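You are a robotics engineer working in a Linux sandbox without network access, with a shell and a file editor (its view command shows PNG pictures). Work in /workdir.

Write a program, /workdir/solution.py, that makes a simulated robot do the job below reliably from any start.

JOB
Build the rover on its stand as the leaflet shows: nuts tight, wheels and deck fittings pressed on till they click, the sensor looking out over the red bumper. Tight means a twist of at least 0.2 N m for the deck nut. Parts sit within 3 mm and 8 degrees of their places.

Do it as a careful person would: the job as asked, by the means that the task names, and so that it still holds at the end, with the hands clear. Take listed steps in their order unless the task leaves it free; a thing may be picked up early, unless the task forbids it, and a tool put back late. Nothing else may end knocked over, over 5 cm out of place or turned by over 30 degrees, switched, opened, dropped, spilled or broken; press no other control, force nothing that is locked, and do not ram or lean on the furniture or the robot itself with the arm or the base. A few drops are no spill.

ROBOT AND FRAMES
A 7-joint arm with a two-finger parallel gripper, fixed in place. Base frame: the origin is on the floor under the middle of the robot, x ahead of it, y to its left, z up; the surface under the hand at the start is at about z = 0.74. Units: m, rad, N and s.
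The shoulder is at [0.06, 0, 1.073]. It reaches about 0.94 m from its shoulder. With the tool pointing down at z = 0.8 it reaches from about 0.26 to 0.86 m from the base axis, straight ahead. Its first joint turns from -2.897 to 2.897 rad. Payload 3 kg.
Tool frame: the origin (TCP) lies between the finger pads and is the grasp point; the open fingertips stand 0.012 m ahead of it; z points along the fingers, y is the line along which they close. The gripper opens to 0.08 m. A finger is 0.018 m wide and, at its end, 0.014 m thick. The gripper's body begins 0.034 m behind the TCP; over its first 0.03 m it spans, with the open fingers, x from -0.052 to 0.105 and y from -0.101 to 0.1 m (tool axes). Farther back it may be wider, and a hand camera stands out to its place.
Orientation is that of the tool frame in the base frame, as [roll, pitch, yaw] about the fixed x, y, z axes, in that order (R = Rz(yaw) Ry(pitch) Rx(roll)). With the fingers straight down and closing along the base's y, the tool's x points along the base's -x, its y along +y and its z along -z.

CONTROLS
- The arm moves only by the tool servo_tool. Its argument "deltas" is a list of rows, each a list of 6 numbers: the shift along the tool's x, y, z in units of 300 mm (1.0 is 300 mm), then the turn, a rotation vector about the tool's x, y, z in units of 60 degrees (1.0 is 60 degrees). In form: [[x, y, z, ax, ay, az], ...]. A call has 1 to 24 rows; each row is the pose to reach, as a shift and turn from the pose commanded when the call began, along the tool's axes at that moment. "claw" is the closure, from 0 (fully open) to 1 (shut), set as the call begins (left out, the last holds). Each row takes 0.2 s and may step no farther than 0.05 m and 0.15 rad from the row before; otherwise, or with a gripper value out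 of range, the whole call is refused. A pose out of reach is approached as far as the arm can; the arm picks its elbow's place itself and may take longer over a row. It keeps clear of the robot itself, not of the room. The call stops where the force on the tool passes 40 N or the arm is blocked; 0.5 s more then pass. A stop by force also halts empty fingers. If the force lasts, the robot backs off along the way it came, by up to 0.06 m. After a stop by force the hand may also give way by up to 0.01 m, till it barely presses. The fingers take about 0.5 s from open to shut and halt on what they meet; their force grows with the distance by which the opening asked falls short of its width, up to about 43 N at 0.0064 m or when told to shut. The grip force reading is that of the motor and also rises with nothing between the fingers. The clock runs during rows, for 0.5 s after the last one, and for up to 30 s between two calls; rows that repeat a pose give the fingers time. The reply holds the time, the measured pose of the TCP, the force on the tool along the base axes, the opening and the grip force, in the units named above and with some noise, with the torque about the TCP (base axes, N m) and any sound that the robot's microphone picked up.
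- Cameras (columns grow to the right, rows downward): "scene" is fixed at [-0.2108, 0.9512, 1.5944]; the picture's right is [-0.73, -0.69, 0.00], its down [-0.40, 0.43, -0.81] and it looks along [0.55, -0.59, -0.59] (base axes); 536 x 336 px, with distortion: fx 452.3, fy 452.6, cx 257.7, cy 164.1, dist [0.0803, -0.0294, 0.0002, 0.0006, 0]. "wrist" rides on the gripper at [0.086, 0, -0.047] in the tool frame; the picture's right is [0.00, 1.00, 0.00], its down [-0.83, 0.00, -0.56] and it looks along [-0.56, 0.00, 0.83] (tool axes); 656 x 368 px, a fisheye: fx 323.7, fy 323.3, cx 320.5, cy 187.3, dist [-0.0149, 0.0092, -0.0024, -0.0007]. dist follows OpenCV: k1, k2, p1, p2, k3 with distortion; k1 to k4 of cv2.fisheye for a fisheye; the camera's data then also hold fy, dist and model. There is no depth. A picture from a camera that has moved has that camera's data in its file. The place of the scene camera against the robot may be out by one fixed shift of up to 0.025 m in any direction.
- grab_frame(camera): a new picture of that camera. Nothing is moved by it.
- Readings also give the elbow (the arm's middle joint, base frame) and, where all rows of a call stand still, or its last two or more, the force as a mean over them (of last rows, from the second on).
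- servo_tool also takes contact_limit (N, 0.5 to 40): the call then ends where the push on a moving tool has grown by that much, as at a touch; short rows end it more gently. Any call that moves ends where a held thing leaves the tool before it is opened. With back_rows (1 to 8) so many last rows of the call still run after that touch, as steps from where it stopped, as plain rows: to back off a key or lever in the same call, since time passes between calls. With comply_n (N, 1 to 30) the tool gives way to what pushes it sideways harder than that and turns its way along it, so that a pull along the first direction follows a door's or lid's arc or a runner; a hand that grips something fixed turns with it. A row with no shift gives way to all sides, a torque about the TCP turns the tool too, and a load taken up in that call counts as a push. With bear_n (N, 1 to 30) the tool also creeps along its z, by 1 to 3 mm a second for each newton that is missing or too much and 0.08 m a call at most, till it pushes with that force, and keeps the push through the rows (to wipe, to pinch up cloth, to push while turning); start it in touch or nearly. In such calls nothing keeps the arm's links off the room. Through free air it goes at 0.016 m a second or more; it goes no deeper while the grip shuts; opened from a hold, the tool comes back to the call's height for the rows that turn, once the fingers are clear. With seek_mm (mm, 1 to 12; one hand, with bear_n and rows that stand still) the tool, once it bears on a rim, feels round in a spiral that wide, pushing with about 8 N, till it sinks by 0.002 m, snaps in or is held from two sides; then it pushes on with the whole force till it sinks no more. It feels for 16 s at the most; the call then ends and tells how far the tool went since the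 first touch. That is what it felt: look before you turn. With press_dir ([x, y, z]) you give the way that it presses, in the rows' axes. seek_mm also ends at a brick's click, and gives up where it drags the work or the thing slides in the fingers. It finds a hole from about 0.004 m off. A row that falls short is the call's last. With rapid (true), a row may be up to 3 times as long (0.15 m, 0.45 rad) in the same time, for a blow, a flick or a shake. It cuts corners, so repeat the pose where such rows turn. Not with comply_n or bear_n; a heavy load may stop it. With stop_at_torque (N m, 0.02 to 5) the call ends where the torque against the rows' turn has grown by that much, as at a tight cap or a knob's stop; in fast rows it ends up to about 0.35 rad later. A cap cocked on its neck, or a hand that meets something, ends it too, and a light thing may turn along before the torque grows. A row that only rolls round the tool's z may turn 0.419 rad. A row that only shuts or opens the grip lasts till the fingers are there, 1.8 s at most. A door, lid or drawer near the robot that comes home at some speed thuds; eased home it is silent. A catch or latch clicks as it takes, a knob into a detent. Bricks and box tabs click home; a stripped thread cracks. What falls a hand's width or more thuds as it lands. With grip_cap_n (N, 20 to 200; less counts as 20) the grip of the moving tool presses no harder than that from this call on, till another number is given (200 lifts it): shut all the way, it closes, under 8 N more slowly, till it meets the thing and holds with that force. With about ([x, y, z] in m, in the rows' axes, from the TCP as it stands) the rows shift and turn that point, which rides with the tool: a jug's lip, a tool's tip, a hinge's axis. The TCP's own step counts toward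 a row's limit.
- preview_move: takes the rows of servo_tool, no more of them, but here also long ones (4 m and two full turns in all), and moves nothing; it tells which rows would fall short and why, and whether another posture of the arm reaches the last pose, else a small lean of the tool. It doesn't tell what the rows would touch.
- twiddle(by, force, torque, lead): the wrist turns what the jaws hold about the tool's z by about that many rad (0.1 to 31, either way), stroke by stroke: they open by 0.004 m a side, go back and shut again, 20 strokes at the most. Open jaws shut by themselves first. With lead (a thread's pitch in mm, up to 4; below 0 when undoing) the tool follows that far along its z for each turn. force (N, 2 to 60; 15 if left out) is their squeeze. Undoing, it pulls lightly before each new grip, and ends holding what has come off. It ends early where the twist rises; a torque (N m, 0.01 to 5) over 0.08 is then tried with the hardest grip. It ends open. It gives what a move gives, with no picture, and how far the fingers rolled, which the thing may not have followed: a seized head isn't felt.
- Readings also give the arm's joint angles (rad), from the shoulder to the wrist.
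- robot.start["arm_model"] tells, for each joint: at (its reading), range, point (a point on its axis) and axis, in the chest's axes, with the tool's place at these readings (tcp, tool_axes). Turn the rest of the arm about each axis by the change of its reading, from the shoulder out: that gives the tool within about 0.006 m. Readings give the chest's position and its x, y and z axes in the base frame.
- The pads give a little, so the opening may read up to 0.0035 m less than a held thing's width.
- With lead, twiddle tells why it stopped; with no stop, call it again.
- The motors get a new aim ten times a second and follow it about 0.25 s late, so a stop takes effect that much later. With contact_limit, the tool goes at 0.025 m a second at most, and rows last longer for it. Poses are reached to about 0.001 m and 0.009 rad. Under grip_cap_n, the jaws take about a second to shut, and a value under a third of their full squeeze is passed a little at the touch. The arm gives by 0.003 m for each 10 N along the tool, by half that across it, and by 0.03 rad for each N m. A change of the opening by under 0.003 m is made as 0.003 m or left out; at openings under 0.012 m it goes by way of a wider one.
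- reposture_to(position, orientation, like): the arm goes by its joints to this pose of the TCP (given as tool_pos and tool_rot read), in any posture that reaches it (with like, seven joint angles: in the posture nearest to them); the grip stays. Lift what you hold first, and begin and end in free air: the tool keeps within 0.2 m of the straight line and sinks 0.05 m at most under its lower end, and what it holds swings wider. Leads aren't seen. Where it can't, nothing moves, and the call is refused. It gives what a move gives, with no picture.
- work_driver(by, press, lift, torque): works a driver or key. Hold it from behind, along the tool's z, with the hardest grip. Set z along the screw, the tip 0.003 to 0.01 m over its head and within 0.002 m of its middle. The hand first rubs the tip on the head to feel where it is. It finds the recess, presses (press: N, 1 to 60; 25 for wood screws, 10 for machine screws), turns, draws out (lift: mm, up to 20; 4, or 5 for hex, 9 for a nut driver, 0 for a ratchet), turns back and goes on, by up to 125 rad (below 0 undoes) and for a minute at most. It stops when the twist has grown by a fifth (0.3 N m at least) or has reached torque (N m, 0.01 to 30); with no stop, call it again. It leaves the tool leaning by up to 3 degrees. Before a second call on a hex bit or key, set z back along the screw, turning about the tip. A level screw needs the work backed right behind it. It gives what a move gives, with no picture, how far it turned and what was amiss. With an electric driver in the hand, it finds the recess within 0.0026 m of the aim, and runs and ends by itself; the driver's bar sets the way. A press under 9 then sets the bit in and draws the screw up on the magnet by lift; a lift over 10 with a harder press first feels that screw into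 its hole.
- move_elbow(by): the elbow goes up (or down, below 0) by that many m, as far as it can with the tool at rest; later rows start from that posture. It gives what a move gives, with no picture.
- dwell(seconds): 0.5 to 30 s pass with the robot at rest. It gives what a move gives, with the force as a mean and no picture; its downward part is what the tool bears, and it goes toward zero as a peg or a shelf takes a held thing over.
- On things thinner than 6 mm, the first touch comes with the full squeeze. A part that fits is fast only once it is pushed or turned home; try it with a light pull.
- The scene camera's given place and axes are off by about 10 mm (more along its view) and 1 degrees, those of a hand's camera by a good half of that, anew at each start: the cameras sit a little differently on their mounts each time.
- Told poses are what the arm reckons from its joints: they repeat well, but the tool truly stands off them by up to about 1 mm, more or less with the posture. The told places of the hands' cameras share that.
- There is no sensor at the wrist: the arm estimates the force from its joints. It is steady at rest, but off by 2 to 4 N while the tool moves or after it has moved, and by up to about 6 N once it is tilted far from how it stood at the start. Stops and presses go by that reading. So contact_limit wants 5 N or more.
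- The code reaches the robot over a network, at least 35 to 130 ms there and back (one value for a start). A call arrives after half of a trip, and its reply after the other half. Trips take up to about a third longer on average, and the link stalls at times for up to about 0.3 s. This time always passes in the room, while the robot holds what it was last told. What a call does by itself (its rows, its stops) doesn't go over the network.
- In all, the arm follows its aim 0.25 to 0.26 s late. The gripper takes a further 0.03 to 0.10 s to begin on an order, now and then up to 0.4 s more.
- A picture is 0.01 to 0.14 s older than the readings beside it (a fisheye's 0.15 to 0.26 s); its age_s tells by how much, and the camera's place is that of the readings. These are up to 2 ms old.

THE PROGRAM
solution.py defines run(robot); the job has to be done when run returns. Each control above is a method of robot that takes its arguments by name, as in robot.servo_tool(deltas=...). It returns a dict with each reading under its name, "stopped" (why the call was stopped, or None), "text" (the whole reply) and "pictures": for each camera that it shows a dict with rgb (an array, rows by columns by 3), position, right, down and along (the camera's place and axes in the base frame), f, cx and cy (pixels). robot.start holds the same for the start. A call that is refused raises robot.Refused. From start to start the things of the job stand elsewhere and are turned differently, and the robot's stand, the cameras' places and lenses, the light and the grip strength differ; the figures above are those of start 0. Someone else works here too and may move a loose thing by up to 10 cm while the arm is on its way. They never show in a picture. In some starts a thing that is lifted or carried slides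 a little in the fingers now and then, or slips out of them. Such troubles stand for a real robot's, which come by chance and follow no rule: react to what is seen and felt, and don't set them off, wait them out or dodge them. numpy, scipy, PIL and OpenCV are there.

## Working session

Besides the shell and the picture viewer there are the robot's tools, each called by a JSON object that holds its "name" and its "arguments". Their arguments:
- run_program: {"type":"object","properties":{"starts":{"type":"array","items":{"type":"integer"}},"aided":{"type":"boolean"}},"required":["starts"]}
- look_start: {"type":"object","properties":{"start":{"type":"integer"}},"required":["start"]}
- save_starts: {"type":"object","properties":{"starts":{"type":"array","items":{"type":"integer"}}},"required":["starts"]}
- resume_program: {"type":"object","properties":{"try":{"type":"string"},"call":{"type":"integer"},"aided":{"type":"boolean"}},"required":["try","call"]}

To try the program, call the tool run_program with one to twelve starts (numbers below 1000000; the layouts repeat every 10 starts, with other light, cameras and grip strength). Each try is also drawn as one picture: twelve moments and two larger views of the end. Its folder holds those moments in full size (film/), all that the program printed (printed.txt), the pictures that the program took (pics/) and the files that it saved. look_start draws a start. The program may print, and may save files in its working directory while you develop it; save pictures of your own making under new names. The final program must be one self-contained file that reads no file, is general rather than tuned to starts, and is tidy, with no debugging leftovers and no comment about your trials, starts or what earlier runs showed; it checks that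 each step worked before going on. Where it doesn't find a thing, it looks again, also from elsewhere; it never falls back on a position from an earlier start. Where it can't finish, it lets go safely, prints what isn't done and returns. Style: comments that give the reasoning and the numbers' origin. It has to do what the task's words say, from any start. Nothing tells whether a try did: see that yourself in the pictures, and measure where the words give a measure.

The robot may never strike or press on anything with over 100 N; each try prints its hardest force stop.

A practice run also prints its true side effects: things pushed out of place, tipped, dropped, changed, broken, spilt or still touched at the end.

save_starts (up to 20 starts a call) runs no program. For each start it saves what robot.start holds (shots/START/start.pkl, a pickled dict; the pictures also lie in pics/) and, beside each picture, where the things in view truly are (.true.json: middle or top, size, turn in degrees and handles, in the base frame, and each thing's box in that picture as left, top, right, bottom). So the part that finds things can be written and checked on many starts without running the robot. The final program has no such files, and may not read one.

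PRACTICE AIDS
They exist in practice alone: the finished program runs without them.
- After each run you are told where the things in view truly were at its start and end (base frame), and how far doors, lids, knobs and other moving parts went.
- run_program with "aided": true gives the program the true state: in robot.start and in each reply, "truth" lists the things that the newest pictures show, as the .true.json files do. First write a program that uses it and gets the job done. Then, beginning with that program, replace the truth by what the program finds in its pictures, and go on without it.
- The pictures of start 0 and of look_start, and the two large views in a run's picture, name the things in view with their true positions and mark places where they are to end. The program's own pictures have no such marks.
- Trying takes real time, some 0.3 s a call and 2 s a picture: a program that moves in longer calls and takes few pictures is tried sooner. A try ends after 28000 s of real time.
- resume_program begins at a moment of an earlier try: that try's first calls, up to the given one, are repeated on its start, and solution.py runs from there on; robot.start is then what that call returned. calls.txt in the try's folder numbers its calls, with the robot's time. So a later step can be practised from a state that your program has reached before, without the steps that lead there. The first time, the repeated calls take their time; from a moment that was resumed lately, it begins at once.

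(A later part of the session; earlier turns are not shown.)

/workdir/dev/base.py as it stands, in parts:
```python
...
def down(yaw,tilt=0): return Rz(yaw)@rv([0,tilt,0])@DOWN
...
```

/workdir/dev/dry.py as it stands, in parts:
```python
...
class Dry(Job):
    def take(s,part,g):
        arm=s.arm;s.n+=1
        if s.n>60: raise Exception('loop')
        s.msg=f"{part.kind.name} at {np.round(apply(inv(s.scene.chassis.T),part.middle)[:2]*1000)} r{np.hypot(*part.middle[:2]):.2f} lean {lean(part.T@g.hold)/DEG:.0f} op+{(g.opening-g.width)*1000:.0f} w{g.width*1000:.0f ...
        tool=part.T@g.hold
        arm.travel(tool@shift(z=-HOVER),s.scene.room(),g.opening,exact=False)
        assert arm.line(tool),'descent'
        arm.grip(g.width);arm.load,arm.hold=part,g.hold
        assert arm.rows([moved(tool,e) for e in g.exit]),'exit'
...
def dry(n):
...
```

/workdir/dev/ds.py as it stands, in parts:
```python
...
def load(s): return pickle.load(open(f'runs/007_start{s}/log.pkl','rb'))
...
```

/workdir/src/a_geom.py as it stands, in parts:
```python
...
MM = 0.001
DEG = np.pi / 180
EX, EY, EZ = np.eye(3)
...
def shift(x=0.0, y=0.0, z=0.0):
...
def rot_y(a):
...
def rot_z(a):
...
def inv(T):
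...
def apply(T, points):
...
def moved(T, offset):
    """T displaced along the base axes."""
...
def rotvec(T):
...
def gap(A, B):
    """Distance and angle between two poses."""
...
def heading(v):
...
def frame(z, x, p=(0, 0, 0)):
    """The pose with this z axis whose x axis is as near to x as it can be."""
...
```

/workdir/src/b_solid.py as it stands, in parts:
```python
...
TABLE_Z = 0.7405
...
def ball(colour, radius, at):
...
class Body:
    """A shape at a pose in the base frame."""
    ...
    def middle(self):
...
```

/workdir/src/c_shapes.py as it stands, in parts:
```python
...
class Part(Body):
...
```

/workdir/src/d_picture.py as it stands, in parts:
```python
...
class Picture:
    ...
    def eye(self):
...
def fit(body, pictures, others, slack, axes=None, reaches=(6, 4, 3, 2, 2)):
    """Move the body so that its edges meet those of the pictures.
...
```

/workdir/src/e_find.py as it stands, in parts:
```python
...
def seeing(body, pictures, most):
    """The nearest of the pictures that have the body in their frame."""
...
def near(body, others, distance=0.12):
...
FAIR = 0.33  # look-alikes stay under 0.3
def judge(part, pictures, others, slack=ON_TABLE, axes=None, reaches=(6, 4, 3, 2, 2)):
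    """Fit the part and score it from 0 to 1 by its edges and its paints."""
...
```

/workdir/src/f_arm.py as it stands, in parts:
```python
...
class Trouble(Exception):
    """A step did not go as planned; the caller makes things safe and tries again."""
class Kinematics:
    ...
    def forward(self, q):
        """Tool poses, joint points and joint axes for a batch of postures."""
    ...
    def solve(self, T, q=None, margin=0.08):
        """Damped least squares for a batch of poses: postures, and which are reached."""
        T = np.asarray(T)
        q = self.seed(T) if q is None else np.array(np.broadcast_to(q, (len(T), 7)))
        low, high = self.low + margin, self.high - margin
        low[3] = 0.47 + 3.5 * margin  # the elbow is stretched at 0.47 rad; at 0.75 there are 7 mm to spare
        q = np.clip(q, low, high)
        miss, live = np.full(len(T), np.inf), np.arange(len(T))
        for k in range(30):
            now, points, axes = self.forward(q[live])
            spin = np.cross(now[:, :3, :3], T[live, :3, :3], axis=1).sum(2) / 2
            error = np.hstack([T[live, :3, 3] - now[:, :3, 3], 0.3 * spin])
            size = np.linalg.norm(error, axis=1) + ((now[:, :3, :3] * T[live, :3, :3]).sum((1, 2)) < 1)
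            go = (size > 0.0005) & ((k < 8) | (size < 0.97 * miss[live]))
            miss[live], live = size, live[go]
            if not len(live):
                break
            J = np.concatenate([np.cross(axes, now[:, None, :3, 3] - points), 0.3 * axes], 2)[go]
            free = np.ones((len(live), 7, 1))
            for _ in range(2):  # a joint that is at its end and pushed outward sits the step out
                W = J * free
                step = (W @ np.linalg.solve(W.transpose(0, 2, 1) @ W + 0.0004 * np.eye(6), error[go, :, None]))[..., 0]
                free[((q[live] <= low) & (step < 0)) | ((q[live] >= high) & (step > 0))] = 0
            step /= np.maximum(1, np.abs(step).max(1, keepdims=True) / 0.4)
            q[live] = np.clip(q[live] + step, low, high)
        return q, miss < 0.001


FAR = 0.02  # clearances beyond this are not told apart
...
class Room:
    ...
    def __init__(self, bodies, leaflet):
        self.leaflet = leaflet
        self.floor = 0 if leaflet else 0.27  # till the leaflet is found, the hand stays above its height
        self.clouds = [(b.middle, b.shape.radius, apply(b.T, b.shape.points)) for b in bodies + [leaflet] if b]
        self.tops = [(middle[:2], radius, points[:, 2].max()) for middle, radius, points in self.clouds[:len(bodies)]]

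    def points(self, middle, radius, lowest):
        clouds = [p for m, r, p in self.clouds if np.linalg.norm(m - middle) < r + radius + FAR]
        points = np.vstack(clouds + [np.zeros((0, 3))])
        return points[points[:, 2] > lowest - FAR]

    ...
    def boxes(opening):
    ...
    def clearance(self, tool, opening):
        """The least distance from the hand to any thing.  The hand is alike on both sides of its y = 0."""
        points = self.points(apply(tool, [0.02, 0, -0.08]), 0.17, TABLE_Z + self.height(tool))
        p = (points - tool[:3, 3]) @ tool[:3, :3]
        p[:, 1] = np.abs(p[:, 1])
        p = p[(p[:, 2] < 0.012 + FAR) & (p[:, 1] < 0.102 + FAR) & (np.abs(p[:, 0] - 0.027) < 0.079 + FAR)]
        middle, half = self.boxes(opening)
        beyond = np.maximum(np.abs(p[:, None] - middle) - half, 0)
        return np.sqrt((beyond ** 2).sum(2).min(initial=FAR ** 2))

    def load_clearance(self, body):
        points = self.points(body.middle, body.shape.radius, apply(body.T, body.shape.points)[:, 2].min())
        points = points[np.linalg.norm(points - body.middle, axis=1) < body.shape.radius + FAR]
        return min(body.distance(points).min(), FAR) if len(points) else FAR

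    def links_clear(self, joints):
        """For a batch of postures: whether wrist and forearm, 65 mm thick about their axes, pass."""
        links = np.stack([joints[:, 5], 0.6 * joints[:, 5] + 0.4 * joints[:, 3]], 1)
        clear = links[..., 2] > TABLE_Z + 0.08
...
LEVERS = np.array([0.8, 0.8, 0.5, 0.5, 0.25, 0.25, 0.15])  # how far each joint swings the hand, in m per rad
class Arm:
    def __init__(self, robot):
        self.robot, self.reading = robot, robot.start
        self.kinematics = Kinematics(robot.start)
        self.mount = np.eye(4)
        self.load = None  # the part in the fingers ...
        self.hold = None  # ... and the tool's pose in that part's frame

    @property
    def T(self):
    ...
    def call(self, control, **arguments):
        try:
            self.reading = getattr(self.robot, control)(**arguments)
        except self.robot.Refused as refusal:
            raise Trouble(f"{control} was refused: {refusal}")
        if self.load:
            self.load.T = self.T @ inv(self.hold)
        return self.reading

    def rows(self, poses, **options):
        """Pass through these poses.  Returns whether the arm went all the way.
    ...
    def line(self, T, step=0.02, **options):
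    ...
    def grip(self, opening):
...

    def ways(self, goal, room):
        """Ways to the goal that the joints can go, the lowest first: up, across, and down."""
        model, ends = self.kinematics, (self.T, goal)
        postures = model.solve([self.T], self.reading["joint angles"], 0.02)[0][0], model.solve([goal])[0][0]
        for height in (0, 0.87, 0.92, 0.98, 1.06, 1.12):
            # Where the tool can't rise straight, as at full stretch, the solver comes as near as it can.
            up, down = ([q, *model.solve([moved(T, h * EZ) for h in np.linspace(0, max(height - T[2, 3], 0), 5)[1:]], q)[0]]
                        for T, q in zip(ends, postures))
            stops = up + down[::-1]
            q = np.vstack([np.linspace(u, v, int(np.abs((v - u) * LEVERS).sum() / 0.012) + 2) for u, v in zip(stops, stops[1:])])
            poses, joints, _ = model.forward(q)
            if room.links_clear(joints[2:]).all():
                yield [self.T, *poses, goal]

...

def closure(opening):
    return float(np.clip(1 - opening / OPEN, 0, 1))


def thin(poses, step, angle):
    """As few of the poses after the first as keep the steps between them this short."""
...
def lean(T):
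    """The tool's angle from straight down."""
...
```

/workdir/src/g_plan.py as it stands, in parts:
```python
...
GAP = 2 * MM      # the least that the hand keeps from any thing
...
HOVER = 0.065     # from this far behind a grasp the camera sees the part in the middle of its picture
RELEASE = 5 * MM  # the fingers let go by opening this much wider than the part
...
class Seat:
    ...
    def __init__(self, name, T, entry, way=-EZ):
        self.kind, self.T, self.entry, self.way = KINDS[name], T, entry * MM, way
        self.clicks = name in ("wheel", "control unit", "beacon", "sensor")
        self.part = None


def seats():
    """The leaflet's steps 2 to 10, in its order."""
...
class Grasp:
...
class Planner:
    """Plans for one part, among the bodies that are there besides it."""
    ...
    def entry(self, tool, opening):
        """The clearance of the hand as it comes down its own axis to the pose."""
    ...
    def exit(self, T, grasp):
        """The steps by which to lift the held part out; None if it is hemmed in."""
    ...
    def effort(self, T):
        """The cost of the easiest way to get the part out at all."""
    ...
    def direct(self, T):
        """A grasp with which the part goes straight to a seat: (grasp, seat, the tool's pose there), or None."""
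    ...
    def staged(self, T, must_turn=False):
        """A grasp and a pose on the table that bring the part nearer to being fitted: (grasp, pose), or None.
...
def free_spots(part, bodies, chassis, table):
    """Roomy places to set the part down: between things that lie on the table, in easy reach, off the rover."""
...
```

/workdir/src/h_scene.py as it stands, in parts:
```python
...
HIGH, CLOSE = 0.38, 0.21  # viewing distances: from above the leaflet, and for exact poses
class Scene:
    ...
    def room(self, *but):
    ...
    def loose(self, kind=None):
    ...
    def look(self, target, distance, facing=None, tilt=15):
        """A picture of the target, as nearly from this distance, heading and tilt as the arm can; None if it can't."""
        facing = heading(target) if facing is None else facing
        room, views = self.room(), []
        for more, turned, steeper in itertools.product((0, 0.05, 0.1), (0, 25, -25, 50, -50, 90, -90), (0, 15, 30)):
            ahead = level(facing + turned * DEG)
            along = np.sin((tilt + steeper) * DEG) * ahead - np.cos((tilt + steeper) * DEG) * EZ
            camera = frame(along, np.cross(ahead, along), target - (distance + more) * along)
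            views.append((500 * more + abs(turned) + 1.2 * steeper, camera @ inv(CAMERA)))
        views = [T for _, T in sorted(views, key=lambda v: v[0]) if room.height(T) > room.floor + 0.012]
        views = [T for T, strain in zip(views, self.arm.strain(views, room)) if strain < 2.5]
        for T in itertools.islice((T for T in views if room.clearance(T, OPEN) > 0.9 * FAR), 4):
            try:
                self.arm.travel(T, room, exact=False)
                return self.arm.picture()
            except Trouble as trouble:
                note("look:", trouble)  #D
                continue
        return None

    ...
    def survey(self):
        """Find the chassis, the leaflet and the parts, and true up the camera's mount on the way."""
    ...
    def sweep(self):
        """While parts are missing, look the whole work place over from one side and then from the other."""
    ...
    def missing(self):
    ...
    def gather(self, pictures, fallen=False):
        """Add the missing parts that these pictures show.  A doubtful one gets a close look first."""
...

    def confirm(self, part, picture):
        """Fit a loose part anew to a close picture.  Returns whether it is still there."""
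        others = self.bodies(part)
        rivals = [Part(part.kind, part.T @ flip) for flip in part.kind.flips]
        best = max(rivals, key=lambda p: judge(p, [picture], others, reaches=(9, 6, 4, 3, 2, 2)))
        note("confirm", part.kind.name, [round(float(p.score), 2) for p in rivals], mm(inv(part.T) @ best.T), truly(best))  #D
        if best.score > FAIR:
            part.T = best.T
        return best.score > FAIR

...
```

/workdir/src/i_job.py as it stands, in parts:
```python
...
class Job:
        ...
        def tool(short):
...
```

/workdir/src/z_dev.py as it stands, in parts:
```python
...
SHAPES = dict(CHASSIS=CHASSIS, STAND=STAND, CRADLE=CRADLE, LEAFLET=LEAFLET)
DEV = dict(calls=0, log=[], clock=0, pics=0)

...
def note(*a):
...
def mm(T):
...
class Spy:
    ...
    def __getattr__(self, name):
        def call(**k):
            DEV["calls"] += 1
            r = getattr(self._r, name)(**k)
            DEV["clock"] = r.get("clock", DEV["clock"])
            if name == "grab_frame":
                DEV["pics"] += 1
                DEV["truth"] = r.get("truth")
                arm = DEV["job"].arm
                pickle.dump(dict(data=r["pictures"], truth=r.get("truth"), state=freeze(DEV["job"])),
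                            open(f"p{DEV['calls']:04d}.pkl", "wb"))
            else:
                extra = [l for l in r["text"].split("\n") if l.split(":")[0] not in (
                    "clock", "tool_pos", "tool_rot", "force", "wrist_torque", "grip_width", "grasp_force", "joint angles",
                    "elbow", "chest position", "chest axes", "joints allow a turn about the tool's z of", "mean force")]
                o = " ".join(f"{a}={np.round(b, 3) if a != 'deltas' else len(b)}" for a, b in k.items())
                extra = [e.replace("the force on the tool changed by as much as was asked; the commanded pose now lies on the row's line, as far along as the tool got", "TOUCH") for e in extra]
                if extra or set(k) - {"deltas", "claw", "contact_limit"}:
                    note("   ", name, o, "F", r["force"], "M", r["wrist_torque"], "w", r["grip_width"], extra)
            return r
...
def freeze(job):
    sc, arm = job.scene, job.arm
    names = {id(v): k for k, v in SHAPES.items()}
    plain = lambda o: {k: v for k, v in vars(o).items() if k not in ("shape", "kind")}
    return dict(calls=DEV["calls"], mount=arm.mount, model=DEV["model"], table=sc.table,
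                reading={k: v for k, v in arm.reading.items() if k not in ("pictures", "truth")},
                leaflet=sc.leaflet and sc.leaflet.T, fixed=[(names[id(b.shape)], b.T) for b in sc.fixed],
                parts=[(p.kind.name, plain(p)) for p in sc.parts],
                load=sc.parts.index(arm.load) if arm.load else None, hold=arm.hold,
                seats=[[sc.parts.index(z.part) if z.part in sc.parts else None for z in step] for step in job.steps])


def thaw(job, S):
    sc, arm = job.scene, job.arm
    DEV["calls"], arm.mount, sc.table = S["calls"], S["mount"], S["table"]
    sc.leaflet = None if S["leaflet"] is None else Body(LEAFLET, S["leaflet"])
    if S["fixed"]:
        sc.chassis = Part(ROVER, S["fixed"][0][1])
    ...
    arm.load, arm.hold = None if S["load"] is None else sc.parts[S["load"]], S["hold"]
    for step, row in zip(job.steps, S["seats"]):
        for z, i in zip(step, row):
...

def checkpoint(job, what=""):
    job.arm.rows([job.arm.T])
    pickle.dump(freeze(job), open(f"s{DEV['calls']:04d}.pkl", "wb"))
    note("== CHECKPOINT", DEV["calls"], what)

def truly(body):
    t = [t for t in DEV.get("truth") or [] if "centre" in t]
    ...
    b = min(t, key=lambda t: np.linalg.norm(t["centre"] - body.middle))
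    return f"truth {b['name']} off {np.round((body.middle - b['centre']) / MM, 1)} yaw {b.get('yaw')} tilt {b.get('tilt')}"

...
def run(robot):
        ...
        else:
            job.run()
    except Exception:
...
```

```bash
cd /workdir; python3 - <<'E'
p='src/f_arm.py'; s=open(p).read()
a=s.index("        points = self.points(apply(tool, [0.02"); b=s.index("    def load_clearance(")
s=s[:a]+'''        middle, half = self.boxes(opening)
        for stride in (15, 1):  # a few of the points mostly show a collision already
            points = self.points(apply(tool, [0.02, 0, -0.08]), 0.17, TABLE_Z + self.height(tool), stride)
            p = tool[:3, :3].T @ (points - tool[:3, 3]).T
            p[1] = np.abs(p[1])
            p = p[:, (p[2] < 0.012 + FAR) & (p[1] < 0.102 + FAR) & (np.abs(p[0] - 0.027) < 0.079 + FAR)]
            squares = sum(np.maximum(np.abs(p[i] - middle[:, i, None]) - half[:, i, None], 0) ** 2 for i in range(3))
            if not squares.all():
                break
        return np.sqrt(squares.min(initial=FAR ** 2))

'''+s[b:]
s=s.replace('''    def points(self, middle, radius, lowest):
        clouds = [p for m, r, p in self.clouds if np.linalg.norm(m - middle) < r + radius + FAR]
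        points = np.vstack(clouds + [np.zeros((0, 3))])
''','''    def points(self, middle, radius, lowest, stride=1):
        close = np.linalg.norm(self.balls[:, :3] - middle, axis=1) < self.balls[:, 3] + radius + FAR
        points = np.vstack([self.clouds[i][::stride] for i in np.flatnonzero(close)] + [np.zeros((0, 3))])
''')
s=s.replace('''        self.clouds = [(b.middle, b.shape.radius, apply(b.T, b.shape.points)) for b in bodies + [leaflet] if b]
        self.tops = [(middle[:2], radius, points[:, 2].max()) for middle, radius, points in self.clouds[:len(bodies)]]
''','''        self.clouds = [apply(b.T, b.shape.points) for b in bodies + [leaflet] if b]
        self.balls = np.reshape([np.r_[b.middle, b.shape.radius] for b in bodies + [leaflet] if b], (-1, 4))
        self.tops = [(ball[:2], ball[3], cloud[:, 2].max()) for ball, cloud, _ in zip(self.balls, self.clouds, bodies)]
''')
s=s.replace('''        low, high = self.low + margin, self.high - margin
        low[3] = 0.47 + 3.5 * margin  # the elbow is stretched at 0.47 rad; at 0.75 there are 7 mm to spare
''','''        margin = np.broadcast_to(margin, len(T))[:, None]
        low, high = self.low + margin, self.high - margin
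        low[:, 3:4] = 0.47 + 3.5 * margin  # the elbow is stretched at 0.47 rad; at 0.75 there are 7 mm to spare
''')
s=s.replace("free[((q[live] <= low) & (step < 0)) | ((q[live] >= high) & (step > 0))] = 0","free[((q[live] <= low[live]) & (step < 0)) | ((q[live] >= high[live]) & (step > 0))] = 0")
s=s.replace("np.clip(q[live] + step, low, high)","np.clip(q[live] + step, low[live], high[live])")
a=s.index("    def ways(self"); b=s.index("def closure(")
s=s[:a]+'''    def ways(self, goal, room, lowest):
        """Ways to the goal that the joints can go, the lowest first: up, across, and down."""
        model = self.kinematics
        postures = model.solve([self.T], self.reading["joint angles"], 0.02)[0][0], model.solve([goal])[0][0]
        for height in (0, 0.87, 0.92, 0.98, 1.06, 1.12)[lowest:]:
            legs = []
            for T, q in zip((self.T, goal), postures):
                # As it rises the arm draws back from its joints' ends, so it may not rise quite straight.
                rise = np.linspace(0, max(height - T[2, 3], 0), 5)[1:]
                legs.append([q, *model.solve([moved(T, h * EZ) for h in rise], q, np.minimum(0.05 + 1.5 * rise, 0.2))[0]])
            stops = legs[0] + legs[1][::-1]
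            q = np.vstack([np.linspace(u, v, int(np.abs(v - u) @ LEVERS / 0.012) + 2) for u, v in zip(stops, stops[1:])])
            poses, joints, _ = model.forward(q)
            if room.links_clear(joints[2:]).all():
                yield [self.T, *poses, goal]

    def safe_way(self, goal, room, width, lowest):
        def margin(T):
            clear = min(room.clearance(T, width), room.height(T) - room.floor)
            return min(clear, room.load_clearance(Body(self.load.shape, T @ inv(self.hold)))) if self.load else clear

        ends = [(T[:3, 3], margin(T)) for T in (self.T, goal)]

        def safe(T):
            # Near the ends the way may be as narrow as they are.  Elsewhere it passes above the
            # tallest loose thing (a wheel in its cradle, 61 mm), in case one has been moved.
            close = [clear for p, clear in ends if np.linalg.norm(T[:2, 3] - p[:2]) < 0.04]
            hanging = min(self.load.shape.radius, 0.045) if self.load else 0
            high = min(room.height(T), T[2, 3] - TABLE_Z - hanging) > 0.07
            return (bool(close) or high) and margin(T) > 0.7 * min(close + [FAR]) - MM

        for way in self.ways(goal, room, lowest):
            if all(map(safe, way)):
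                return way
        raise Trouble("there is no clear way")

    def travel(self, goal, room, opening=None):
        """Go to the goal, within a few mm, by the lowest way that keeps clear of things."""
        options = {} if opening is None else {"claw": closure(opening)}
        for lowest in (0, 2, 3):  # the arm places its elbow itself, so it may fall short where the model would not
            way = self.safe_way(goal, room, max(self.opening, opening or 0), lowest)
            self.rows(thin(way, 0.04, 0.135), **options)
            if self.reading["stopped"]:
                raise Trouble("the arm was stopped on its way")
            distance, angle = gap(self.T, goal)
            if distance < 0.008 and angle < 0.05:
                return
        raise Trouble("the arm fell short")


'''+s[b:]
open(p,'w').write(s)
import re
for p in ['src/h_scene.py','src/i_job.py','dev/dry.py']:
    s=open(p).read().replace(", exact=False","").replace(",exact=False","");open(p,'w').write(s)
E
export OMP_NUM_THREADS=1; (V=0 timeout 570 python3 dev/dry.py 0 $(seq 10 2 40)  > /tmp/o1 2>&1 &) ; V=0 timeout 570 python3 dev/dry.py $(seq 11 2 41) > /tmp/o2 2>&1; cat /tmp/o1 /tmp/o2
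```

```text
      fake miss [ 3.16 -2.37 -1.27] [-0.29 -0.34  0.  ] [ 0.294 -0.169  0.579  3.037 -0.098  0.108  0.708]
      fake miss [ 0.82 -0.6  -0.08] [-0.07 -0.11 -0.  ] [ 0.541 -0.348  0.378  3.037  0.062  0.295  0.586]
done 0 bad 0 takes 29 simt 400 cpu 45
done 10 bad 0 takes 24 simt 333 cpu 29
done 12 bad 0 takes 26 simt 354 cpu 27
done 14 bad 0 takes 28 simt 404 cpu 37
done 16 bad 0 takes 26 simt 364 cpu 22
done 18 bad 0 takes 27 simt 377 cpu 25
  FAIL 20 there is no way to take a beacon [(array([115.,  14.]), 0.33)]
done 20 bad 1 takes 23 simt 44 cpu 28
done 22 bad 0 takes 25 simt 359 cpu 39
done 24 bad 0 takes 27 simt 363 cpu 41
done 26 bad 0 takes 24 simt 318 cpu 31
done 28 bad 0 takes 25 simt 353 cpu 27
done 30 bad 0 takes 25 simt 372 cpu 27
done 32 bad 0 takes 26 simt 371 cpu 36
done 34 bad 0 takes 29 simt 383 cpu 39
done 36 bad 0 takes 26 simt 371 cpu 38
done 11 bad 0 takes 28 simt 383 cpu 96
done 13 bad 0 takes 26 simt 339 cpu 29
done 15 bad 0 takes 27 simt 368 cpu 30
done 17 bad 0 takes 28 simt 385 cpu 31
done 19 bad 0 takes 26 simt 364 cpu 25
done 21 bad 0 takes 28 simt 366 cpu 47
done 23 bad 0 takes 29 simt 390 cpu 93
done 25 bad 0 takes 29 simt 400 cpu 31
done 27 bad 0 takes 26 simt 341 cpu 32
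done 29 bad 0 takes 27 simt 346 cpu 43
done 31 bad 0 takes 25 simt 318 cpu 37
done 33 bad 0 takes 27 simt 369 cpu 28
```

```bash
cd /workdir; cat > src/i_job.py <<'E'


# ---------------------------------------------------------------------------
# Handling one part
# ---------------------------------------------------------------------------
# Between the pads a part can only slide across them and swing about the closing axis.
IN_HAND = np.array([4 * MM, 0.3 * MM, 4 * MM, 0.3 * DEG, 8 * DEG, 0.3 * DEG])
TOUCH = 7  # N: just above the noise of the force reading


class Hand:
    def __init__(self, arm, scene):
        self.arm, self.scene = arm, scene
        self.grasp = self.origin = None  # how the part in the fingers was taken, and where it lay

    def take(self, part, grasp, planner):
        """Returns False, with the part untouched, if a close look calls for a new plan."""
        arm, scene, name = self.arm, self.scene, part.kind.name
        before = part.T
        part.failed.append(before @ grasp.hold)  # till it has worked
        arm.travel(before @ grasp.hold @ shift(z=-HOVER), scene.room(), grasp.opening)
        if not scene.confirm(part, [arm.picture()]):
            raise Trouble(f"the {name} is not where it was")
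        tool = part.T @ grasp.hold
        distance, angle = gap(before @ grasp.hold, tool)
        if distance > 5 * MM or angle > 8 * DEG or planner.entry(tool, grasp.opening) < 0.5 * GAP:
            part.failed.pop()
            return False
        for limit in (TOUCH, TOUCH + 3):  # a single touch may be the reading's noise
            if arm.line(tool, 0.005, contact_limit=limit) or gap(arm.T, tool)[0] < 3 * MM:
                break
        else:
            self.withdraw()
            raise Trouble(f"the fingers met something on their way round the {name}")
        error = inv(tool) @ arm.T
        arm.grip(0)
        note("gripped", name, arm.opening, grasp.width, mm(error), arm.force, "lean", lean(tool) / DEG)  #D
        if not grasp.least - 4 * MM < arm.opening < grasp.width + 2.5 * MM:
            arm.grip(grasp.opening)
            self.withdraw()
            raise Trouble(f"the {name} is not squarely in the fingers")
        # The pads centre the part and square it up; only the arm's error along them stays.
        arm.load, arm.hold = part, grasp.hold @ shift(error[0, 3], 0, error[2, 3]) @ rot_y(rotvec(error)[1])
        self.grasp, self.origin = grasp, arm.T @ inv(arm.hold)
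        if not arm.rows([moved(arm.T, step) for step in grasp.exit]) and arm.reading["stopped"] or not self.holding():
            raise Trouble(f"the {name} did not come along")
        part.failed.pop()
        return True

    def holding(self):
        return self.arm.opening > self.grasp.least - 5 * MM

    def withdraw(self):
        self.arm.line(self.arm.T @ shift(z=-HOVER))

    def release(self, spare):
        """Open by this much more than the part's width, and draw the hand back."""
        self.arm.load = None
        self.arm.grip(self.arm.opening + spare + 2 * MM)  # the opening reads up to 2 mm short
        self.withdraw()

    def check_hold(self, picture):
        """See whether the part has slid in the fingers, and if so where to."""
        arm = self.arm
        if not self.holding():
            raise Trouble(f"the {arm.load.kind.name} has slipped out")
        part = Part(arm.load.kind, arm.T @ inv(arm.hold))
        others = near(part, self.scene.bodies())
        stayed = fit(Part(part.kind, part.T), [picture], others, IN_HAND / 6, arm.T, (3, 2, 2))[0]
        slid = fit(part, [picture], others, IN_HAND, arm.T, (14, 9, 6, 4, 3, 2))[0]
        note("in hand", part.kind.name, stayed, slid, mm(inv(arm.T) @ part.T @ arm.hold), arm.opening, truly(arm.load, arm.T))  #D
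        if slid > max(stayed + 0.2, 0.5):
            note("SLID")  #D
            arm.hold = inv(part.T) @ arm.T
            arm.load.T = part.T

    def put(self, T, steps=(0.03 * EZ, 0.008 * EZ)):
        """Set the part down at T, coming in by these steps."""
        arm, part = self.arm, self.arm.load
        arm.travel(moved(T @ arm.hold, steps[0]), self.scene.room())
        self.check_hold(arm.picture())
        tool = T @ arm.hold
        if arm.rows([moved(tool, step) for step in steps], contact_limit=TOUCH + 3):
            arm.line(moved(tool, -0.008 * EZ), 0.003, contact_limit=TOUCH)
        note("put", part.kind.name, mm(inv(T) @ part.T))  #D
        if gap(arm.T, tool)[0] > 0.01 and T is not self.origin:
            arm.line(moved(arm.T, 0.03 * EZ))
            raise Trouble(f"something is where the {part.kind.name} was to be set down")
        arm.line(moved(arm.T, 0.7 * MM * EZ))  # so that it does not spring when it is let go
        part.T = T
        self.release(self.grasp.opening - self.grasp.width if T is self.origin else 2 * RELEASE)

    def put_back(self):
        self.put(self.origin, self.grasp.exit[::-1])

    def install(self, seat, goal):
        """Fit the part in the hand; goal is its pose on the seat, in the chassis' frame."""
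        arm, scene = self.arm, self.scene
        part, chassis, name = arm.load, scene.chassis, arm.load.kind.name
        way = chassis.T[:3, :3] @ seat.way

        def tool(short):
            return moved(chassis.T @ goal @ arm.hold, -way * short)

        def short():
            return (tool(0)[:3, 3] - arm.T[:3, 3]) @ way

        def home():
            note("   short", short() / MM, mm(inv(tool(short())) @ arm.T))  #D
            if not self.holding():
                raise Trouble(f"the {name} has slipped out")
            return "snap" in arm.heard if seat.clicks else short() < seat.loose + 2 * MM

        def bear(force, **options):
            arm.rows([arm.T] * 3, bear_n=force, press_dir=[float(v) for v in way @ arm.T[:3, :3]], **options)

        arm.travel(tool(seat.entry + 0.025), scene.room())
        picture = arm.picture()
        self.check_hold(picture)
        scene.refit_rover([picture])
        arm.heard = ""
        arm.line(tool(seat.entry + 0.006))
        arm.line(tool(-0.006), 0.003, contact_limit=10)
        # On the rim the hand feels for the hole.  Push fits take up to 30 N.
        if not home() and not seat.clicks:
            bear(12)
        if not home() and (short() > seat.entry - 3 * MM or not seat.clicks):
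            bear(25 if seat.clicks else 12, seek_mm=4)
        for force in (18, 28, 38) * seat.clicks:
            if not home() and short() < seat.entry - 3 * MM:
                arm.line(tool(-0.016), 0.002, contact_limit=force)
        done = home()
        if -arm.force @ way > 6:  # the arm gives 0.3 mm for each N
            arm.line(moved(arm.T, way * (arm.force @ way) * 0.35 * MM))
        # A part that has gone part of the way on is not pulled off again: the rover would come with it.
        if not done and short() > seat.entry - 3 * MM:
            arm.line(tool(seat.entry + 0.025))
            raise Trouble(f"the {name} did not find its seat")
        part.T, part.fitted, seat.part = chassis.T @ goal, True, part
        if name == "nut":
            self.screw(part.T[:3, 3])
        self.release(RELEASE)
        if not scene.seated(part, arm.picture(), done and seat.clicks):
            seat.part = None
            scene.parts.remove(part)
            raise Trouble(f"the {name} does not sit on its seat")

    def screw(self, axis):
        """Run the nut down its thread (1 mm pitch, about 40 rad) and tighten it to well over 0.2 N m."""
        arm = self.arm
        arm.load = None
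        arm.grip(arm.opening + 9 * MM)
        arm.line(frame(-EZ, arm.T[:3, 0], np.r_[axis[:2], arm.T[2, 3]]))
        for round_ in range(5):  # the wrist gets about 17 rad done in a call
            risen = "torque asked" in arm.call("twiddle", by=31, force=20, torque=0.45, lead=1)["text"]
            if (risen or round_ > 2) and self.tight():
                return
        print("The twist of a nut could not be felt to rise.")

    def tight(self):
        """Try the nut with the hardest grip, slowly."""
        arm = self.arm
        arm.rows([arm.T @ rot_z(-0.14 * k) for k in range(1, 6)])
        arm.rows([arm.T @ rot_z(0.1 * k) for k in range(1, 3)])  # takes up the joint's own friction
        arm.grip(0)
        arm.rows([arm.T @ rot_z(0.015 * k) for k in range(1, 21)], stop_at_torque=0.22)
        tight = "torque grew" in arm.reading["text"]
        arm.grip(arm.opening + 9 * MM)
        return tight
E
cat > src/j_job.py <<'E'


# ---------------------------------------------------------------------------
# The job
# ---------------------------------------------------------------------------
class Job:
    def __init__(self, robot):
        self.arm = Arm(robot)
        self.scene = Scene(self.arm)
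        self.hand = Hand(self.arm, self.scene)
        self.steps = seats()

    def planner(self, part, bodies=None):
        scene = self.scene
        bodies = scene.bodies(part) if bodies is None else bodies
        targets = [seat for step in self.steps for seat in step if seat.kind is part.kind and not seat.part]
        spots = free_spots(part, bodies + [scene.leaflet], scene.chassis.T, scene.table)
        return Planner(self.arm, part, bodies, scene.leaflet, scene.chassis.T, targets, spots)

    def fit_directly(self, part):
        planner = self.planner(part)
        plan = planner.direct(part.T)
        if plan:
            grasp, seat, tool = plan
            goal = inv(self.scene.chassis.T) @ tool @ inv(grasp.hold)
            note("FIT", part.kind.name, part.middle, "cost", grasp.cost)  #D
            if self.hand.take(part, grasp, planner):
                self.hand.install(seat, goal)
        return bool(plan)

    def move(self, part):
        """Set the part down where, or the way up that, it is nearer to being fitted."""
        planner = self.planner(part)
        plan = planner.staged(part.T)
        if plan:
            grasp, place = plan
            note("MOVE", part.kind.name, part.middle, "cost", grasp.cost, "to", place[:3, 3], place[2, :3])  #D
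            if self.hand.take(part, grasp, planner):
                self.hand.put(place)
        return bool(plan)

    def make_room(self, part):
        """Move a loose neighbour that keeps the hand from the part."""
        scene = self.scene
        for other in sorted(near(part, scene.loose(), 0.11), key=lambda p: np.linalg.norm(p.middle - part.middle)):
            if self.planner(part, scene.bodies(part, other)).effort(part.T) < np.inf and self.move(other):
                return True
        return False

    def threatened(self, part):
        """Whether the rover, as it grows, will come to be in the way of this part."""
        scene = self.scene
        if np.linalg.norm(part.middle - scene.chassis.middle) > 0.25 or part.cleared is part.T:
            return False
        number = next(i for i, step in enumerate(self.steps) if step[0].kind is part.kind)
        now = [b for b in scene.bodies() if b not in scene.loose()]
        coming = [Body(seat.kind.shape, scene.chassis.T @ seat.T)
                  for step in self.steps[:number + 1] for seat in step if not seat.part]
        if self.planner(part, now + coming).effort(part.T) > self.planner(part, now).effort(part.T) + 3:
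            return True
        part.cleared = part.T
        return False

    def advance(self, kind):
        """Fit one part of this kind, or bring one nearer to being fitted."""
        scene = self.scene
        if not scene.loose(kind):
            scene.sweep()
        first, own = [p for p in scene.loose() if self.threatened(p)], scene.loose(kind)
        for action, parts in ((self.fit_directly, [p for p in first if p in own]), (self.move, first),
                              (self.make_room, first), (self.fit_directly, own), (self.move, own), (self.make_room, own)):
            if any(map(action, parts)):
                return
        raise Trouble(f"there is no way to take a {kind.name}" if own else f"a {kind.name} is nowhere to be seen")

    def recover(self):
        """Empty the hand, and look over the place where the trouble came."""
        arm, scene, hand = self.arm, self.scene, self.hand
        spot = apply(arm.T, [0, 0, 0 if arm.load else HOVER])
        if arm.load:
            arm.grip(0)
            if hand.holding():
                hand.put_back()
            else:
                scene.parts.remove(arm.load)
                arm.load = None
        scene.review(spot)

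    def build(self):
        if not self.scene.chassis:  #D
            self.scene.survey()
            checkpoint(self, "survey")  #D
        for step in self.steps:
            troubled = False
            for _ in range(12 + 6 * len(step)):
                if all(seat.part for seat in step):
                    break
                try:
                    if troubled:
                        self.recover()
                    troubled = False
                    self.advance(step[0].kind)
                except Trouble as trouble:
                    print(f"Trying again, because {trouble}.")
                    note("TROUBLE", trouble)  #D
                    troubled = True
                    DEV["troubles"] += 1  #D
                    assert DEV["troubles"] < 8  #D
                checkpoint(self, step[0].kind.name)  #D
            else:
                return
        self.scene.look(self.scene.chassis.middle, 0.3)
E
python3 - <<'E'
p='/workdir/src/h_scene.py'; s=open(p).read()
a=s.index("    def confirm(self")
s=s[:a]+'''    def confirm(self, part, pictures):
        """Fit a loose part anew to close pictures.  Returns whether it is still there."""
        others = self.bodies(part)
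        rivals = [Part(part.kind, part.T @ flip) for flip in part.kind.flips]
        best = max(rivals, key=lambda p: judge(p, pictures, others, reaches=(9, 6, 4, 3, 2, 2)))
        note("confirm", part.kind.name, [round(float(p.score), 2) for p in rivals], mm(inv(part.T) @ best.T), truly(best))  #D
        if best.score > FAIR:
            part.T = best.T
        return best.score > FAIR

    def views(self, spot, distance, turns=(0, 60, -60)):
        return [p for p in (self.look(spot, distance, heading(spot) + a * DEG, 25) for a in turns) if p]

    def review(self, spot):
        """Look a place over: strike off the loose parts that are gone from it, and find what is missing."""
        spot = np.r_[spot[:2], TABLE_Z + 0.02]
        pictures = self.views(spot, 0.25)
        self.refit_rover(pictures)
        for part in self.loose():
            if np.linalg.norm(part.middle - spot) < 0.16 and seeing(part, pictures, 3):
                if not self.confirm(part, seeing(part, pictures, 3)):
                    self.parts.remove(part)
        self.gather(pictures, fallen=True)
        self.sweep()

    def seated(self, part, picture, clicked):
        """Whether the part is seen on its seat; if one picture leaves a doubt, from more sides."""
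        def share(pictures):
            seen = Part(part.kind, part.T)
            result = fit(seen, pictures, near(part, self.bodies()), np.r_[[0.7 * MM] * 3, [1 * DEG] * 3], reaches=(3, 2, 2))
            note("seated", part.kind.name, *result, mm(inv(part.T) @ seen.T), truly(part))  #D
            return result[0]

        return share([picture]) > 0.3 or clicked or share(self.views(part.middle, CLOSE)) > 0.2

    def refit_rover(self, pictures):
        """The chassis has about a millimetre of play in its stand.  Follow it, with all that is on it."""
        fitted = [p for p in self.parts if p.fitted]
        decks = [p for p in fitted if p.kind.name == "deck"]
        body = decks[0] if decks else self.chassis
        seen = Body(body.shape, body.T)
        others = self.bodies(body) + ([self.arm.load] if self.arm.load else [])
        share, weight = fit(seen, pictures, others, np.array([1.5 * MM, 1.5 * MM, 0.01 * MM, 1e-5, 1e-5, 1.5 * DEG]))
        note("rover", share, weight, mm(inv(body.T) @ seen.T), truly(seen))  #D
        if share > 0.5 and weight > 30:
            change = seen.T @ inv(body.T)
            for part in [self.chassis] + fitted:
                part.T = change @ part.T
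'''
open(p,'w').write(s)
p='/workdir/src/i_job.py'; s=open(p).read()
s=s.replace('''            raise Trouble(f"the {name} does not sit on its seat")
''','''            raise Trouble(f"the {name} does not sit on its seat")
        if name == "nut":  # tightening turns the rover in its stand
            scene.refit_rover(scene.views(chassis.middle, CLOSE, (0,)))
''')
open(p,'w').write(s)
p='/workdir/src/g_plan.py'; s=open(p).read()
s=s.replace('''        self.part = None

''','''        self.loose = 7 * MM if name == "nut" else 0  # a nut slides on only as far as its thread
        self.part = None

''',1)
open(p,'w').write(s)
p='/workdir/src/f_arm.py'; s=open(p).read()
s=s.replace('''        self.hold = None  # ... and the tool's pose in that part's frame
''','''        self.hold = None  # ... and the tool's pose in that part's frame
        self.heard = ""
''')
s=s.replace('''        if self.load:
            self.load.T = self.T @ inv(self.hold)
''','''        self.heard += "".join(line for line in self.reading["text"].splitlines() if line.startswith("heard"))
        if self.load:
            self.load.T = self.T @ inv(self.hold)
''')
open(p,'w').write(s)
p='/workdir/src/z_dev.py'; s=open(p).read()
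s=s.replace("DEV = dict(calls=0, log=[], clock=0, pics=0)","DEV = dict(calls=0, log=[], clock=0, pics=0, troubles=0)")
s=s.replace("def truly(body):","def truly(body, frame=np.eye(4)):")
s=s.replace("{np.round((body.middle - b['centre']) / MM, 1)} yaw {b.get('yaw')} tilt {b.get('tilt')}\"","{np.round((body.middle - b['centre']) @ frame[:3, :3] / MM, 1)} yaw {b.get('yaw')} tilt {b.get('tilt')}\"")
s=s.replace("            job.run()","            job.build()")
s=s.replace("""    job.arm.rows([job.arm.T])
""","""    job.arm.call("dwell", seconds=0.5)
""")
s=s.replace('''load=sc.parts.index(arm.load) if arm.load else None, hold=arm.hold,''','''load=sc.parts.index(arm.load) if arm.load else None, hold=arm.hold,
                grasp=job.hand.grasp and vars(job.hand.grasp), origin=job.hand.origin,''')
s=s.replace('''    for step, row in zip(job.steps''','''    if S.get("grasp"):
        job.hand.grasp, job.hand.origin = Grasp(0, 0, 0, 0), S["origin"]
        vars(job.hand.grasp).update(S["grasp"])
    for step, row in zip(job.steps''')
s=s.replace('if extra or set(k) - {"deltas", "claw", "contact_limit"}:','if extra or set(k) - {"deltas", "claw", "contact_limit", "seconds"}:')
s=s.replace('''                extra = [e.replace(''','''                extra = [e for e in extra if not e.startswith("stops so far")]
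                extra = [e.replace(''')
open(p,'w').write(s)
E
cat dev/s.py; grep -n "heard" runs/01*/log.txt | grep -o "'heard[^']*'" | sort | uniq -c
```

```text
job.run(9)
      8 'heard: snap'
```

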